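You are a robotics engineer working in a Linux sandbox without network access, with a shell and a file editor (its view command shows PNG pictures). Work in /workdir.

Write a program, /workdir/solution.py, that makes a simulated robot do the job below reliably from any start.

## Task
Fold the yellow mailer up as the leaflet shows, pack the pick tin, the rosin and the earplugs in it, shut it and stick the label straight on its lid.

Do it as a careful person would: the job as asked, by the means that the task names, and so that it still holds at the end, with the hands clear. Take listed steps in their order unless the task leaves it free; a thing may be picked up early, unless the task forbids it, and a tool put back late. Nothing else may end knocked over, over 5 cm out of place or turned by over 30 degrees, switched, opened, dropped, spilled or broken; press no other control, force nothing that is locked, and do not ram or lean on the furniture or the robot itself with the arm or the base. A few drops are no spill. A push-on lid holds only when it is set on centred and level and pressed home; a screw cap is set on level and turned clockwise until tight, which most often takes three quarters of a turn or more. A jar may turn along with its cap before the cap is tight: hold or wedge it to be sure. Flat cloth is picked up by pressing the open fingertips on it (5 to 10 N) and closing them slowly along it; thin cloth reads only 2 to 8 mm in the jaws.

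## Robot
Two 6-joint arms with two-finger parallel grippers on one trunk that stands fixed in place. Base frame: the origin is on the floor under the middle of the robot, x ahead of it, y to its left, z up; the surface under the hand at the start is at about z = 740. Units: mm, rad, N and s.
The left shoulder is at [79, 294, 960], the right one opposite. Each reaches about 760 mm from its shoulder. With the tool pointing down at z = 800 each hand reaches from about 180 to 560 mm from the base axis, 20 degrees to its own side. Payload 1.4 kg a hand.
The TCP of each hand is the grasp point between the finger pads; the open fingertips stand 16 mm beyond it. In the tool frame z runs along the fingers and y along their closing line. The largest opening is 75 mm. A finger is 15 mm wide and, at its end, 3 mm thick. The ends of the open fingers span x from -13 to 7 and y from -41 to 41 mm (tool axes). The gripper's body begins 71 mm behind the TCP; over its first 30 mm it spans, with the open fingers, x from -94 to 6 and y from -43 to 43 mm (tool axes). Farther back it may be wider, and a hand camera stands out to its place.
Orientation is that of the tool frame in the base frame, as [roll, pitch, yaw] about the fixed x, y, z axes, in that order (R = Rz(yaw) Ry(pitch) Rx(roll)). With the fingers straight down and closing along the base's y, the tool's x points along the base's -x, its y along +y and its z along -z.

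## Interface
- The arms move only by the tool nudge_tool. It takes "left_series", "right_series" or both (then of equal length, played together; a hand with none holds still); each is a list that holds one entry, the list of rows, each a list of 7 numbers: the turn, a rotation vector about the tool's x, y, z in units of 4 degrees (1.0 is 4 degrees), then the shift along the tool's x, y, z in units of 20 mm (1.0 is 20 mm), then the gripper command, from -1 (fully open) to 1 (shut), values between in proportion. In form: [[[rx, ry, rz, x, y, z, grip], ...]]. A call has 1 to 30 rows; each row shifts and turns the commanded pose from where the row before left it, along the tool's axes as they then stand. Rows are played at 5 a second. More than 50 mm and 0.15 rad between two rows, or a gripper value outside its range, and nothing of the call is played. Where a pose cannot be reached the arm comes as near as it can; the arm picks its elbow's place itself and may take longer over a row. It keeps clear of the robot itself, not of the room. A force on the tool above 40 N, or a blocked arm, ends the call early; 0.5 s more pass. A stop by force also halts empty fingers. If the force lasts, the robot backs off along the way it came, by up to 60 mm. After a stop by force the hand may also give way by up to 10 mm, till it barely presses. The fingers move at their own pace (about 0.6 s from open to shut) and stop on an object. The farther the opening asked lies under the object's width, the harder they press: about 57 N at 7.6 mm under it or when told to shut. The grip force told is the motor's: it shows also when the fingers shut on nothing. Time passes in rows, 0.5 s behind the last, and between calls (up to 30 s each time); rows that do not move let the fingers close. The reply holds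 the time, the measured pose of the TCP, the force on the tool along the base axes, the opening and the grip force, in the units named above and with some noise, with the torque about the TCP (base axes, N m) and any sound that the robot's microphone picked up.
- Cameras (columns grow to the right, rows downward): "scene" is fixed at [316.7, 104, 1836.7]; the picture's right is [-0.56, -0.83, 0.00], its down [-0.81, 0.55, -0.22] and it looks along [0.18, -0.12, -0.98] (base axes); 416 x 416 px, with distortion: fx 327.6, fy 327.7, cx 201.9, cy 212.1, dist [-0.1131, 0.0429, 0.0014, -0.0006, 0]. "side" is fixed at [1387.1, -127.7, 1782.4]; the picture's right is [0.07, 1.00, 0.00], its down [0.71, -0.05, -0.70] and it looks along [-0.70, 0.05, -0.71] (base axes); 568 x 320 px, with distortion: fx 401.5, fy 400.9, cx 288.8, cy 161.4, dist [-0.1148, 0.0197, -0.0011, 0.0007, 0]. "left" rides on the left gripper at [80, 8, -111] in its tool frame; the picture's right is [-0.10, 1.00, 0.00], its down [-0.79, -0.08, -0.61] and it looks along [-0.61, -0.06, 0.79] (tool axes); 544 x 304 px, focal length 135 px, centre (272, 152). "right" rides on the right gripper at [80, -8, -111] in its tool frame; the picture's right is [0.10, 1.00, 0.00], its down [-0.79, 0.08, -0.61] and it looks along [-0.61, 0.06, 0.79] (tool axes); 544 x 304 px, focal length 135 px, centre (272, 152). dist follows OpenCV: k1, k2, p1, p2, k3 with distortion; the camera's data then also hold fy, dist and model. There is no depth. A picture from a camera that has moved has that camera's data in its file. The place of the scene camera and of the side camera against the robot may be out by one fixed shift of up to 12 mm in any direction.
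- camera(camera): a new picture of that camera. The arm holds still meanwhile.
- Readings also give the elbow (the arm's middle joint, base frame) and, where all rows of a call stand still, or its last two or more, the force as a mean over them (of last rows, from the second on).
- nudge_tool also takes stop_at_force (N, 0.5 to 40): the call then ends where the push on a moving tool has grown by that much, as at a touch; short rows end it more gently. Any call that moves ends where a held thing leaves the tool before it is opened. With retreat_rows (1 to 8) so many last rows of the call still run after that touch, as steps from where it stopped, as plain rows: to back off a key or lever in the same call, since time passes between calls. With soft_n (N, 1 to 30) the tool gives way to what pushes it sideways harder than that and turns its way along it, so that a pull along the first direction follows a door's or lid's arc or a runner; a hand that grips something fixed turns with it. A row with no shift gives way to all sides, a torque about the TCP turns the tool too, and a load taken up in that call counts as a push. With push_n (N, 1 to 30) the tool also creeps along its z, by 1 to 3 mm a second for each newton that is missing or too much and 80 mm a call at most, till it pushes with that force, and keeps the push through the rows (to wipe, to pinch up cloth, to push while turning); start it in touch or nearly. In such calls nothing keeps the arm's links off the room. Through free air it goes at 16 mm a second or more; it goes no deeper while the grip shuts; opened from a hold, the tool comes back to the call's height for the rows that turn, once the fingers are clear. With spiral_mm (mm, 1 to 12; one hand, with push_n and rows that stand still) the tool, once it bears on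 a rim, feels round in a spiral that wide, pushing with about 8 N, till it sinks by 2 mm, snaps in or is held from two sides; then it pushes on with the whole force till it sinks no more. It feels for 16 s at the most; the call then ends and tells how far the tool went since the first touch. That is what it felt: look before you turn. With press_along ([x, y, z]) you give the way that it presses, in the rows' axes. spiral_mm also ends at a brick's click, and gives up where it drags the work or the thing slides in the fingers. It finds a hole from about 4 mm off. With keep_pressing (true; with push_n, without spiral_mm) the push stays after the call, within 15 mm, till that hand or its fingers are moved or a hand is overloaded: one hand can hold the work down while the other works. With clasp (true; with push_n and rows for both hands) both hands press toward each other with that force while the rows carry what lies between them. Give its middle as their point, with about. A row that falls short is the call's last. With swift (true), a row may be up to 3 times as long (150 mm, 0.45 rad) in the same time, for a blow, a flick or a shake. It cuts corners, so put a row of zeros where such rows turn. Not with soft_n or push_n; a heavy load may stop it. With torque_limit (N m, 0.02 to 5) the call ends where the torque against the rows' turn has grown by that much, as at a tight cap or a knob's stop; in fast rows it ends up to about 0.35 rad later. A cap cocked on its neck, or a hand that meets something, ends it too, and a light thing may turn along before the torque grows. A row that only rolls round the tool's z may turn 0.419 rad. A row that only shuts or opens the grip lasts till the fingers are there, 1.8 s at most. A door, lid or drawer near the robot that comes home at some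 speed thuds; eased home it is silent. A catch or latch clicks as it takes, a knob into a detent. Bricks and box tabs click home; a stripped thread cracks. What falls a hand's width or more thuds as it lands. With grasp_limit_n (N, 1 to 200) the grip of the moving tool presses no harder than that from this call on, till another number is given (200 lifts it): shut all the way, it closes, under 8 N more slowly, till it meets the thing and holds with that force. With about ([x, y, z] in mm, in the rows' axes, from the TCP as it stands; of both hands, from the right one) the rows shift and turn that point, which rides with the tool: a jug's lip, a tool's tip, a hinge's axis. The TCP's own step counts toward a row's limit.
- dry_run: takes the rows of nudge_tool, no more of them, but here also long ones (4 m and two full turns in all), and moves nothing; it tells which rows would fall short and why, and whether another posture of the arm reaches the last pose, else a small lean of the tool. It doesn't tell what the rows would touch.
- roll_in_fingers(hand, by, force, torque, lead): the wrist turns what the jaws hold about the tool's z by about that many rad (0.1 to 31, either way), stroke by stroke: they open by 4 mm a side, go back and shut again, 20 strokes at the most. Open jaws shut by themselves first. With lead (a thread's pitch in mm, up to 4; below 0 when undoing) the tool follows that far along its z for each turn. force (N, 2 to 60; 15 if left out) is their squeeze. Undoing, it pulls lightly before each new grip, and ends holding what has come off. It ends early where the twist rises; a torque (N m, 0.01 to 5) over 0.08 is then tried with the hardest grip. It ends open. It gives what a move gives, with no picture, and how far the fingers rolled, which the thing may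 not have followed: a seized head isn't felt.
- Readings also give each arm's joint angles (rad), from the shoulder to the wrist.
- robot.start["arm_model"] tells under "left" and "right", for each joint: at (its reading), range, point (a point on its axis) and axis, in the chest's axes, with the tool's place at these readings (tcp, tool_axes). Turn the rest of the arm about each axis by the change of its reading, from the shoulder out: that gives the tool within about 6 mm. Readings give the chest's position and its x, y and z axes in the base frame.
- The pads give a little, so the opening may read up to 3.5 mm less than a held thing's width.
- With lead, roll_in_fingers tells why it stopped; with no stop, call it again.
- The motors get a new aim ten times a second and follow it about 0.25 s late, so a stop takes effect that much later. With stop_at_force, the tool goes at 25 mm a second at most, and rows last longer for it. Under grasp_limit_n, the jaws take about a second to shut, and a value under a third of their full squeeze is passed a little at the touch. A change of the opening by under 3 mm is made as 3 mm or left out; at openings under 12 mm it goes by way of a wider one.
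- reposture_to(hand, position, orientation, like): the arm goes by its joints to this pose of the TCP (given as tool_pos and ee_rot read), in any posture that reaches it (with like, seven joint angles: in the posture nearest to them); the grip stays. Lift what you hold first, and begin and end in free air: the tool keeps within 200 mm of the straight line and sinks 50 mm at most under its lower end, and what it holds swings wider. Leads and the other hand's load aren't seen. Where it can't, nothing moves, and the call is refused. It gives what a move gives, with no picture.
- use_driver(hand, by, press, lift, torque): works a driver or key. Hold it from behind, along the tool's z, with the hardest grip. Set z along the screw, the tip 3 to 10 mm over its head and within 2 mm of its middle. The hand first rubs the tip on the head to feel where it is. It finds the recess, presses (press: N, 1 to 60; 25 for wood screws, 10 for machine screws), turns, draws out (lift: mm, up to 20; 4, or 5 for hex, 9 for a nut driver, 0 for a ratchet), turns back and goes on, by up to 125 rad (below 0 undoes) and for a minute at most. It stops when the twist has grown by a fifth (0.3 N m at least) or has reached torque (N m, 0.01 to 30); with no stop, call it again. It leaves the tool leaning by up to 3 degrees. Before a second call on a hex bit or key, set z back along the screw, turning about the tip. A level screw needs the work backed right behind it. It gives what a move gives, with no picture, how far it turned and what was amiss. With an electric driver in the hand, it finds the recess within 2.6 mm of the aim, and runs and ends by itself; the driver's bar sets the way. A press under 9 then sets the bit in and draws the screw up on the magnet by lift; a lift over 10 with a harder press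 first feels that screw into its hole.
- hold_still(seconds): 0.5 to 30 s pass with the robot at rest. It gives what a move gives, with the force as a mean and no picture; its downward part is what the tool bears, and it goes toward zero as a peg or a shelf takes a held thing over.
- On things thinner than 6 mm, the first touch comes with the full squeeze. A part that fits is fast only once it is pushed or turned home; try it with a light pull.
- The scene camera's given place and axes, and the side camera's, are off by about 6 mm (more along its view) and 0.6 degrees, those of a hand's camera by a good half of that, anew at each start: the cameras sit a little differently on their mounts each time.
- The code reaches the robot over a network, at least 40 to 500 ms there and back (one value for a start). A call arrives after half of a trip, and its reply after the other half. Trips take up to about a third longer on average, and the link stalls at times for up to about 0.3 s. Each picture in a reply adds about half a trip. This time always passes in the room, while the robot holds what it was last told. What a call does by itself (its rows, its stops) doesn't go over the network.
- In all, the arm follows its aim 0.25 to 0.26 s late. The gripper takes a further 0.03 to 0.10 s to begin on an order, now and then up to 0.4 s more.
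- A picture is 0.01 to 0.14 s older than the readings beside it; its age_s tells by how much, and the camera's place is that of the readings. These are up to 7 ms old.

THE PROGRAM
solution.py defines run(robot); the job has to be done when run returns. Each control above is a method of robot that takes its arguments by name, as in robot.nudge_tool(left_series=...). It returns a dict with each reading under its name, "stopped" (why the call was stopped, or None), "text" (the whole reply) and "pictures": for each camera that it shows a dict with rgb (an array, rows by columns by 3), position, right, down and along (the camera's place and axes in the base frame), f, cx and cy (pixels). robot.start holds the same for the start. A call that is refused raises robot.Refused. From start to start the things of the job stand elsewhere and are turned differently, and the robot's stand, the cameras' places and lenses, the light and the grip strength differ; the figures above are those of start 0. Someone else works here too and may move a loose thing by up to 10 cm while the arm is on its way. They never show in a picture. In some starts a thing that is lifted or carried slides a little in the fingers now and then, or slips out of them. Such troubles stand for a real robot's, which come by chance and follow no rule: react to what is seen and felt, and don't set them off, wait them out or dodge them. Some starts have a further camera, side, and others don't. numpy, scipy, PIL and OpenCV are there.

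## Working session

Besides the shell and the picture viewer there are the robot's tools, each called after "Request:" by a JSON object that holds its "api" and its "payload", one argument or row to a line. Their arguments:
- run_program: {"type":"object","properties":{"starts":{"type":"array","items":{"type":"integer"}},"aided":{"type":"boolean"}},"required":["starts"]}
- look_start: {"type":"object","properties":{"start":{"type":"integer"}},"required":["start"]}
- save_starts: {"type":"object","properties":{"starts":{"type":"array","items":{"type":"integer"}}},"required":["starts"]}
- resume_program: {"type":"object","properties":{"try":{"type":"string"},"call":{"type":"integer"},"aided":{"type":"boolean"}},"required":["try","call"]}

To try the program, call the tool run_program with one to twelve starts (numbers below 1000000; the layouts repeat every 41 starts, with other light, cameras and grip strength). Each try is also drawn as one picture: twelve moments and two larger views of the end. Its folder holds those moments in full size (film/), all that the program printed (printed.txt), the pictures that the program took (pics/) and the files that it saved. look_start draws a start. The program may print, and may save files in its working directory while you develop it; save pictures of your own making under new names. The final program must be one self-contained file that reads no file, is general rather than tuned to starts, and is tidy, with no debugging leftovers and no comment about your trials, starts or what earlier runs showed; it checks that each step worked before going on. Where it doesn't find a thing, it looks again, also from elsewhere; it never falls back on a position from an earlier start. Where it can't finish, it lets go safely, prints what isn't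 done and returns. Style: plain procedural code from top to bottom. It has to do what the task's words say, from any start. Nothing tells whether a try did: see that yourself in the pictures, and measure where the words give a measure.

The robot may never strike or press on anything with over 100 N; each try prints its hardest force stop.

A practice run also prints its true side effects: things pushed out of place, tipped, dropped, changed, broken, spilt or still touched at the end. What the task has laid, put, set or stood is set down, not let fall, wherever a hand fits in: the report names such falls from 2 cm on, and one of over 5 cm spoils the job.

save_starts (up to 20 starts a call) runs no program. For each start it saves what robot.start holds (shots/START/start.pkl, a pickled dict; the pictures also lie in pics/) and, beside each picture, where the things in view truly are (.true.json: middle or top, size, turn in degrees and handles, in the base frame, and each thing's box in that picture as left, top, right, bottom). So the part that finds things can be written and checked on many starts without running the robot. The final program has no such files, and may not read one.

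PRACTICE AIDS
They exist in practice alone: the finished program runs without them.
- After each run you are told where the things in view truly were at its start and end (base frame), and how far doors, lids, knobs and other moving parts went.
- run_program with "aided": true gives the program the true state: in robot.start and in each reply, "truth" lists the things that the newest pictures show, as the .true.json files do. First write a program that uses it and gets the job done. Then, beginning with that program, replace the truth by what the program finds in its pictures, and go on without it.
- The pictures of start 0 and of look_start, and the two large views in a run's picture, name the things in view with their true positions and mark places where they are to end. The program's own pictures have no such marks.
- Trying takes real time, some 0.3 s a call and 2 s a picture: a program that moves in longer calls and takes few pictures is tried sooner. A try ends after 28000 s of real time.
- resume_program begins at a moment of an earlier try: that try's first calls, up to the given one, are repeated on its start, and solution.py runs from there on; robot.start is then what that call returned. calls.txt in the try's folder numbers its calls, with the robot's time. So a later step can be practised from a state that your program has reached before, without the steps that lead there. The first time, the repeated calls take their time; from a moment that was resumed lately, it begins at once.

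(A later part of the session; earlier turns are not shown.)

```bash
cd /workdir; python - <<'E'
import cv2,numpy as np
d='runs/100_start144/pics/'
rows=[np.hstack([cv2.imread(d+f'{a}_left.png'),cv2.imread(d+f'{a+1}_right.png')]) for a in (697,720,742,784)]
cv2.imwrite('v/m.png',np.vstack(rows))
E
cat runs/100_start144/pics/784_left.json; sed -n 1,14p src/90_run.py; grep -n "def achieve" -A25 src/*.py; grep -n "def attempt" -A15 src/*.py; grep -n "def snap" -A15 src/*.py
```

```text
{"position": [280.4, 261.7, 988.0], "right": [0.3187, 0.9478, 0.0135], "down": [0.4824, -0.1745, 0.8584], "along": [0.8159, -0.2671, -0.5127], "f": 135.0, "cx": 272.0, "cy": 152.0, "age_s": 0.043}

# ---------------------------------------------------------------- the job

def prepare():
    survey()
    seek_label()
    S.work = np.clip(S.mailer['x'], 345, 385), max(corners_of(S.things['feeder'])[:, 1].max() + 330, 0)
    travel('right', home('right'))
    del S.things['unseen']
    make_room()
    observe()


src/40_fold.py:88:def achieve(what, is_done, step, *creases, tries=4, needed=True):
src/40_fold.py-89-    """Take a step, look at these creases, and take it again until it is seen to have worked."""
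src/40_fold.py-90-    for _ in range(tries):
src/40_fold.py-91-        if is_done():
src/40_fold.py-92-            return
src/40_fold.py-93-        attempt(what, step)
src/40_fold.py-94-        observe(*creases)
src/40_fold.py-95-    if needed and not is_done():
src/40_fold.py-96-        raise GiveUp(what)
src/40_fold.py-97-
src/40_fold.py-98-
src/40_fold.py-99-def mailer_pose():
src/40_fold.py-100-    return vec(*(S.mailer[name] for name in ('x', 'y', 'yaw')))
src/40_fold.py-101-
src/40_fold.py-102-
src/40_fold.py-103-def slide(points, *poses, force=9, roll=-10):
src/40_fold.py-104-    """Slide the mailer through these poses under the fingertips of both hands; a hand that lags pushes harder."""
src/40_fold.py-105-    def fingertip(hand):
src/40_fold.py-106-        return Way(spot(*points[hand]), rot_z(S.mailer['yaw'] - middle) @ hand_tool(hand, 0, 0, roll))
src/40_fold.py-107-
src/40_fold.py-108-    middle, push, extra = (S.mailer['yaw'] + poses[-1][2]) / 2, {}, dict.fromkeys(HANDS, np.zeros(3))
src/40_fold.py-109-    press({hand: fingertip(hand) for hand in HANDS}, force, SHUT)
src/40_fold.py-110-    height = {hand: (where(hand).point - fingertip(hand).point)[2] + 0.4 * force for hand in HANDS}
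src/40_fold.py-111-    path = [place for start, end in zip([mailer_pose(), *poses], poses)
src/40_fold.py-112-            for place in np.linspace(start, end, 2 + int(np.linalg.norm((end - start) * (1, 1, 4)) / 16))[1:]]
src/40_fold.py-113-    for number, place in enumerate(path + path[-1:] * 4):
src/40_fold.py:80:def attempt(what, step):
src/40_fold.py-81-    try:
src/40_fold.py-82-        step()
src/40_fold.py-83-    except Mishap as trouble:
src/40_fold.py-84-        print(f'{what}: {trouble}')
src/40_fold.py-85-        withdraw()
src/40_fold.py-86-
src/40_fold.py-87-
src/40_fold.py-88-def achieve(what, is_done, step, *creases, tries=4, needed=True):
src/40_fold.py-89-    """Take a step, look at these creases, and take it again until it is seen to have worked."""
src/40_fold.py-90-    for _ in range(tries):
src/40_fold.py-91-        if is_done():
src/40_fold.py-92-            return
src/40_fold.py-93-        attempt(what, step)
src/40_fold.py-94-        observe(*creases)
src/40_fold.py-95-    if needed and not is_done():
src/20_vision.py:148:def snap(camera):
src/20_vision.py-149-    return develop(camera, S.robot.camera(camera=camera)['pictures'][camera])
src/20_vision.py-150-
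src/20_vision.py-151-
src/20_vision.py-152-def project(view, points, pose=None):
src/20_vision.py-153-    place, axes = pose or (view.place, view.axes)
src/20_vision.py-154-    local = (points - place) @ axes
src/20_vision.py-155-    flat = local[..., :2] / np.maximum(local[..., 2:], 1e-3)
src/20_vision.py-156-    if view.lens is not None:
src/20_vision.py-157-        square = np.minimum((flat ** 2).sum(axis=-1, keepdims=True), 1.5)
src/20_vision.py-158-        flat = flat * (1 + view.lens[0] * square + view.lens[1] * square ** 2)
src/20_vision.py-159-    return (flat * view.focus + view.centre).clip(-5000, 5000)
src/20_vision.py-160-
src/20_vision.py-161-
src/20_vision.py-162-def sample(image, pixels):
src/20_vision.py-163-    return map_coordinates(image, [pixels[..., 1], pixels[..., 0]], output=np.float32, order=1, cval=np.nan)
```

View /workdir/v/m.png

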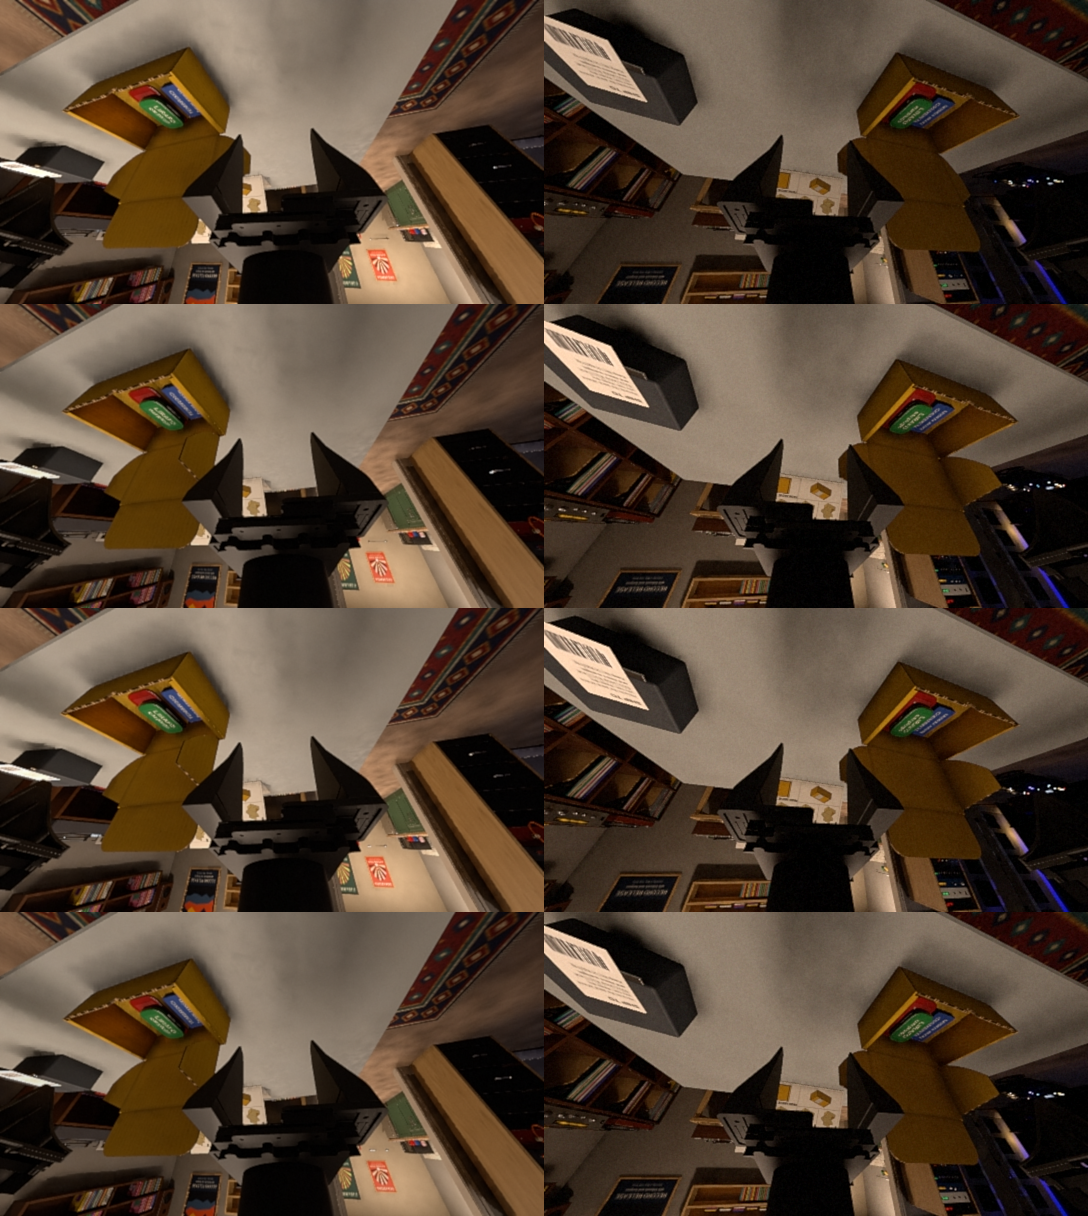

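```bash
cd /workdir; sed -n 300,414p src/20_vision.py; cat dev2.py; cat dev_solution.py
```

```text
        S.arm[hand].offset, S.arm[hand].mount = own[:6], own[6:]
    agree = np.mean(np.abs(residual(values)).reshape(-1, 6).max(axis=1) < 6)
    return flat_mailer(*(vec(mailer['x'], mailer['y'], mailer['yaw']) + values[24:])), agree


def search_place(views, mailer):
    """The mailer moved to where its silhouette has most yellow inside and least outside."""
    start = best = vec(mailer['x'], mailer['y'], mailer['yaw'])
    for step, count in ((20, 6), (6, 3)):
        mailer = {**mailer, **dict(zip(('x', 'y', 'yaw'), best))}
        shifts, turns = np.arange(-count, count + 1) * step, np.arange(-count, count + 1) * step / 4
        places = best + np.array(list(itertools.product(shifts, shifts, turns)))
        scores = -np.linalg.norm((places - start) * (1, 1, 3), axis=1) / 3000
        for view in views:
            numbers, points, _, normals, backed = (part[::3] for part in outline_in(view, mailer))
            local = placed({**mailer, 'x': 0, 'y': 0, 'yaw': 0}, numbers, points)
            points = np.tile([local @ rot_z(best[2] + angle).T for angle in turns], (len(shifts) ** 2, 1, 1))
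            pixels = project(view, points + (places * (1, 1, 0))[:, None])
            votes = np.pad(cv2.GaussianBlur(view.votes, (0, 0), step / 5), 1)
            for side in (-1, 1):
                at = (pixels + side * step / 3 * normals + 1.5).astype(int).clip(0, np.array(votes.shape[::-1]) - 1)
                scores += votes[at[..., 1], at[..., 0]] @ np.where(backed, 0.5, -side) / 400
        best = places[scores.argmax()]
    return {**mailer, **dict(zip(('x', 'y', 'yaw'), best))}


def misfits(view, states):
    """For each state of the mailer, how many pixels do not fit it: yellow ones beside the card, others
    on it, and ones of another shade than the rest of their panel. Only where the states differ is looked."""
    points = np.array([placed(state, EDGE_PANEL, EDGE_POINT) for state in states])
    moving = np.ptp(points, axis=0).max(axis=1) > 1
    region = np.zeros(view.bright.shape, np.uint8)
    cv2.fillConvexPoly(region, cv2.convexHull(project(view, points[:, moving]).reshape(-1, 2).astype(np.int32)), 1)
    rows, columns = np.nonzero(cv2.dilate(region, np.ones((9, 9))) & view.free & (view.bright > 30))
    stride = len(rows) // 1200 + 1
    rows, columns = rows[::stride], columns[::stride]
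    rays = np.column_stack([(np.column_stack([columns, rows]) - view.centre) / view.focus, np.ones(len(rows))])
    yellow, shade, counts = view.yellow[rows, columns], np.log(view.bright[rows, columns]), []
    for state in states:
        hits = card_hits(state, view.place, view.place + rays @ view.axes.T)
        panels = np.where(np.isfinite(hits.min(axis=0)), hits.argmin(axis=0), -1)
        counts.append(np.sum((panels >= 0) != yellow, dtype=float))
        for panel in np.unique(panels[yellow & (panels >= 0)]):
            own = shade[yellow & (panels == panel)]
            counts[-1] += (np.abs(own - np.median(own)) / 0.3).clip(0, 1).sum()
    return stride * np.array(counts)


def bent(mailer, name, angle):
    """The mailer with a crease at this angle. An inner wall shares a sharp bend with its rim."""
    if name.endswith('inner'):
        rim = 0.69 * max(0, angle - 50)
        return {**mailer, name: angle - rim, name.replace('inner', 'rim'): rim}
    return {**mailer, name: angle}


def search_creases(views, mailer, names):
    """The mailer with these creases at the angles that fit the views best."""
    for name in names:
        states = [bent(mailer, name, angle) for angle in range(*SWINGS.get(name.split()[-1], (0, 111)), 6)]
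        if name.endswith('outer'):
            states = [bent(state, name.replace('outer', 'inner'), angle)
                      for state in states[:17:2] for angle in range(0, 181, 20)]
        if name == 'lid' and 'tuck' in names:
            states = [bent(state, 'tuck', angle) for state in states for angle in range(10, 111, 20)]
        costs = sum(misfits(view, [mailer] + states) for view in views)
        mailer = states[costs[1:].argmin()] if costs[1:].min() < costs[0] - 20 else mailer
    return mailer


def refine(views, mailer, creases):
    """Fit the mailer's place and these creases to the edges in the views; each camera may be a little askew."""
    def changed(values):
        return {**mailer, **{name: mailer[name] + value for name, value in zip(names, values)}}

    def poses(values):
        askew = values[len(names):].reshape(-1, 3)
        return [(view.place, from_vector(vector) @ view.axes) for view, vector in zip(views, askew)]

    def residual(values):
        return np.concatenate([
            ((project(view, placed(changed(values), numbers, points), pose) - pixels) * normals).sum(axis=1)
            for view, pose, (numbers, points, pixels, normals) in zip(views, poses(values), matches)])

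    names = ['x', 'y', 'yaw', *creases]
    spread = vec(8, 8, 3, *[4] * len(creases), *[0.001] * 3 * len(views))
    values = np.zeros(len(spread))
    for reach in (8, 4, 2.5):
        matches = [match_outline(view, changed(values), reach, pose) for view, pose in zip(views, poses(values))]
        values, _ = least_squares(residual, values, spread, max(1, reach / 3), rounds=2)
    return changed(values)


def agreement(views, mailer):
    """The share of the mailer's silhouette that is seen where it should be."""
    seen = expected = 0
    for view in views:
        _, _, pixels, normals, backed = outline_in(view, mailer)
        inside, outside = (sample(view.votes, pixels + side * 3 * normals) for side in (-1, 1))
        seen, expected = seen + np.sum(~backed & (inside > 0) & (outside <= 0)), expected + np.sum(~backed)
    return seen / (expected + 20)


def track(views, mailer, changed):
    """The mailer as the views show it. changed names the creases that may be far from what is expected."""
    mailer = refine(views, search_place(views, mailer), ())
    for _ in range(3):
        before, mailer = mailer, search_creases(views, mailer, changed)
        if mailer is before:
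            break
        mailer = refine(views, search_place(views, mailer), ())
    loose = [name for name in (*changed, 'front', 'back') if abs(mailer[name]) > 10]
    if mailer['back'] > 30:
        loose.append('lid')
    return refine(views, mailer, list(dict.fromkeys(loose)))
exec(open('/workdir/lib.py').read())
import traceback,os,copy
D=SimpleNamespace(trace=[],n=0,log=[],truth={},t0=time.time(),tag='',off=None,stage=0,cheat=True,k=0)
SHORT=lambda t:t.replace('yellow mailer ','')
class Wrap:
    def __init__(s,r): s._r=r; s.start=r.start; s.Refused=r.Refused
    def __getattr__(s,k):
        f=getattr(s._r,k)
        def g(**a):
            r=f(**a); D.n+=1
            for t in r.get('truth') or []: D.truth[SHORT(t['name'])]=dict(t,n=D.n)
            if k=='camera':
                D.log.append(dict(n=D.n,cam=a['camera'],pic=r['pictures'][a['camera']],reading={x:y for x,y in S.reading.items() if x not in('pictures','truth','text')},truth=copy.deepcopy(D.truth),arm=copy.deepcopy(S.arm),mailer=dict(getattr(S,'mailer',{})),things=dict(S.things),tag=D.tag,by=sys._getframe(2).f_code.co_name,off=D.off))
            elif k!='dry_run':
                try: D.trace.append(dict(n=D.n,t=r['time'],st=stack(),m=true_mailer() if D.off else None,fresh=[SHORT(t['name']) for t in r.get('truth') or []],tilt=D.truth.get('yellow mailer',{}).get('tilt'),z=D.truth.get('yellow mailer',{}).get('centre',[0,0,0])[2],model=dict(getattr(S,'mailer',{})),things={x:D.truth[x] for x in (*ITEMS,'label') if x in D.truth},
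                    **{h:dict(q=np.array(r[h+'_joint angles'])[JOINTS]+S.arm[h].offset,goal=S.arm[h].goal,want=S.arm[h].force,f=r.get(h+'_mean force',r[h+'_contact_force']),o=r[h+'_opening'],g=r[h+'_grip_force']) for h in HANDS}))
                except Exception as e: P('trace',repr(e))
                odd=[l[:150] for l in r['text'].split('\n') if l and not l.startswith(('left_','right_','time','chest','stops so','stopped in','left joints','right joints','truth'))]
                if odd or (r['stopped'] and 'held thing' not in r['stopped']): P('  !',D.n,stack(),(r['stopped'] or '')[:90],odd)
            return r
        return g
def stack():
    return '>'.join(f'{f.name}:{f.lineno}' for f in traceback.extract_stack() if '/src/' in f.filename and f.filename.split('/')[-1][:2] not in('10','90') and f.name not in('achieve',))
def P(*a):
    print(*[np.round(x,1).tolist() if isinstance(x,(np.ndarray,float)) else x for x in a],file=D.f); D.f.flush()
def mark(name):
    pickle.dump(({k:v for k,v in S.__dict__.items() if k!='robot'},D.n,D.truth,D.off,D.stage),open(f'mark_{D.n}.pkl','wb')); P(f'== {D.n} t{S.reading["time"]:.0f} r{time.time()-D.t0:.0f}',name)
def tname(k):
    if k in('front','back'): return k+' wall'
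    if k in('lid','tuck'): return k.replace('tuck','tuck flap')
    return k.replace('outer','outer wall').replace('inner','inner wall').replace('rim','wall top').replace('wing','lid wing')
def to_cal(p,off=None):
    c0,c1,a=off or D.off; p=vec(*p); return np.r_[c1+(rot_z(a)@np.r_[p[:2]-c0,0])[:2],p[2:]]
def true_mailer(truth=None,off=None,base=None):
    truth=truth or D.truth; m=dict(base or S.mailer)
    for k in CREASES:
        v=truth.get(tname(k),{}).get('now')
        if v is not None: m[k]=v
    t=truth['yellow mailer']; c,yaw=vec(*t['centre']),t['yaw']+90; l=truth.get('lid')
    if l and l.get('n',0)>t.get('n',0) and l['now']>60:
        a=l['axis']; yaw=np.degrees(np.arctan2(a[0],-a[1])); c=vec(*l['pivot'])-rot_z(yaw)@(59+74*cos(m['back']),0,0)
    p=to_cal(c,off); m.update(x=p[0],y=p[1],yaw=wrap(yaw+(off or D.off)[2])); return m
AB=lambda k:''.join(w[0] for w in k.split()).upper() if ' ' in k else k
def state(m,ks=None): return f"({m['x']:.0f},{m['y']:.0f},{m['yaw']:.1f}) "+' '.join(f'{AB(k)}{m[k]:.0f}' for k in (ks or CREASES) if ks or abs(m[k])>6)
def thing_error(name,box):
    t=D.truth.get(name)
    return '' if not t else f"{name} {np.round(box.middle[:2]).tolist()} yaw {box.yaw:.0f} err {np.round(box.middle[:2]-to_cal(t['centre'])[:2],1).tolist()} {wrap(box.yaw-t['yaw']-D.off[2]-90*(name=='label'),180):.1f}"
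_survey,_observe,_achieve,_seek,_put_at,_agreement,_lies=survey,observe,achieve,seek,put_at,agreement,lies_in_box
def agreement(v,m): D.q=getattr(D,'q',[])+[round(_agreement(v,m),2)]; return D.q[-1]
def lies_in_box(name):
    r=_lies(name)
    if not D.off or name not in D.truth: return r
    m=true_mailer(); p=rot_z(-m['yaw'])@(to_cal(D.truth[name]['centre'])-(m['x'],m['y'],TABLE)); t=abs(p[0])<40 and abs(p[1])<80 and p[2]<50
    if t or r: P('   in box',name,p,'tilt',D.truth[name].get('tilt'),'seen',r)
    return t if D.cheat else r
def survey():
    _survey(); t=D.truth.get('yellow mailer')
    if t: D.off=(vec(*t['centre'][:2]),mailer_pose()[:2],wrap(S.mailer['yaw']-t['yaw']-90)); P('cal',mailer_pose(),'off',D.off[1]-D.off[0],D.off[2])
    mark('surveyed')
def observe(*ks):
    expected=dict(S.mailer); D.tag=','.join(ks); D.q=[]; r=None
    try: _observe(*ks)
    except GiveUp:
        if not(D.cheat and D.off): raise
    D.tag=''
    if D.off:
        m=true_mailer(base=expected); bad=' '.join(f'{AB(k)}{S.mailer[k]-m[k]:+.0f}' for k in m if abs(S.mailer[k]-m[k])>(2.5 if k in'xy' else 1.5 if k=='yaw' else 6))
        P('   T',state(m),'tilt%s'%D.truth['yellow mailer'].get('tilt') if D.truth['yellow mailer'].get('tilt') else '','|',*D.q,bad)
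        if D.cheat: S.mailer=m
    else: P('   V',state(S.mailer),*D.q)
    return r
def seek(name,*a):
    b=_seek(name,*a)
    if D.off and (name=='label' or D.stage>0 or name not in D.__dict__): P('   saw',thing_error(name,b)); D.__dict__[name]=1
    return b
def achieve(what,is_done,step,*a,**k):
    def marked(): mark(what); step()
    return _achieve(what,is_done,marked,*a,**k)
def print(*a,file=None,_p=print,**k):
    if file is None and hasattr(D,'f'): _p('  MSG',*a,file=D.f); D.f.flush()
    _p(*a,file=file,**k)
def where_things():
    m=true_mailer(); out=[]
    for k in (*ITEMS,'label'):
        t=D.truth.get(k)
        if t: out.append(f"{k} {np.round(rot_z(-m['yaw'])@(to_cal(t['centre'])-(m['x'],m['y'],TABLE))).tolist()} yaw {wrap(t['yaw']+D.off[2]+90*(k=='label')-m['yaw'],180):.1f} tilt {t.get('tilt')}")
    P('   '+'; '.join(out))
def full(res=None,cheat=True,upto=99,then=None):
    def run(robot):
        D.f=open('out.txt','w'); D.cheat=cheat
        if res:
            for r,c in res:
                z=pickle.load(open(f'/workdir/runs/{r}/mark_{c}.pkl','rb'))
                if abs(z[0]['reading']['time']-robot.start['time'])<3 and np.allclose(z[0]['reading']['left_joint angles'],robot.start['left_joint angles'],atol=.01): break
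            else: raise Exception('no mark')
            st,D.n,D.truth,D.off,D.stage=z; S.rubbed=False; S.__dict__.update(st); S.fallen=set(getattr(S,'fallen',())); [a.__dict__.setdefault('astray',True) for a in S.arm.values()]; S.robot=Wrap(robot); P('resumed',r,c)
        else:
            begin(Wrap(robot))
            for t in robot.start.get('truth') or []: D.truth[SHORT(t['name'])]=dict(t,n=0)
        try:
            if then: then()
            else:
                for D.stage in range(D.stage,min(upto,len(STEPS))):
                    if D.stage: mark('stage '+STEPS[D.stage].__name__)
                    STEPS[D.stage]()
                    if D.off and D.stage>=4: where_things()
        except Exception as e: P('FAILED',repr(e),'>'.join(f'{f.name}:{f.lineno}' for f in traceback.extract_tb(e.__traceback__)[1:])); put_back()
        finally:
            pickle.dump(D.log,open('log.pkl','wb')); pickle.dump((D.trace,S.arm),open('trace.pkl','wb')); P('end call',D.n,'t',round(S.reading['time']),'real',round(time.time()-D.t0),'cpu',round(time.process_time()))
    return run
def load_mark(run,call):
    st,D.n,D.truth,D.off,D.stage=pickle.load(open(rundir(run)+f'/mark_{call}.pkl','rb')); S.__dict__.update(st)
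def gaps(h,q):
    c,r=balls_at(h,q); c=c[0]; o,ro=balls_at(OTHER[h],S.arm[OTHER[h]].goal); g={'arm':(cdist(c,o[0])-ro).min(1)-r,'card':card_distance(c,S.mailer)-r,'table':c[:,2]-TABLE-r}
    g.update({k:box_distance(c,b)-r for k,b in S.things.items()}); return {k:(round(v.min()),int(v.argmin()),np.round(c[v.argmin()]).tolist()) for k,v in g.items() if v.min()<30}
exec(open('/workdir/dev2.py').read())
run=full(cheat=False)
```

```bash
cd /workdir; cp dev_solution.py solution.py
```

```text
(no output)
```

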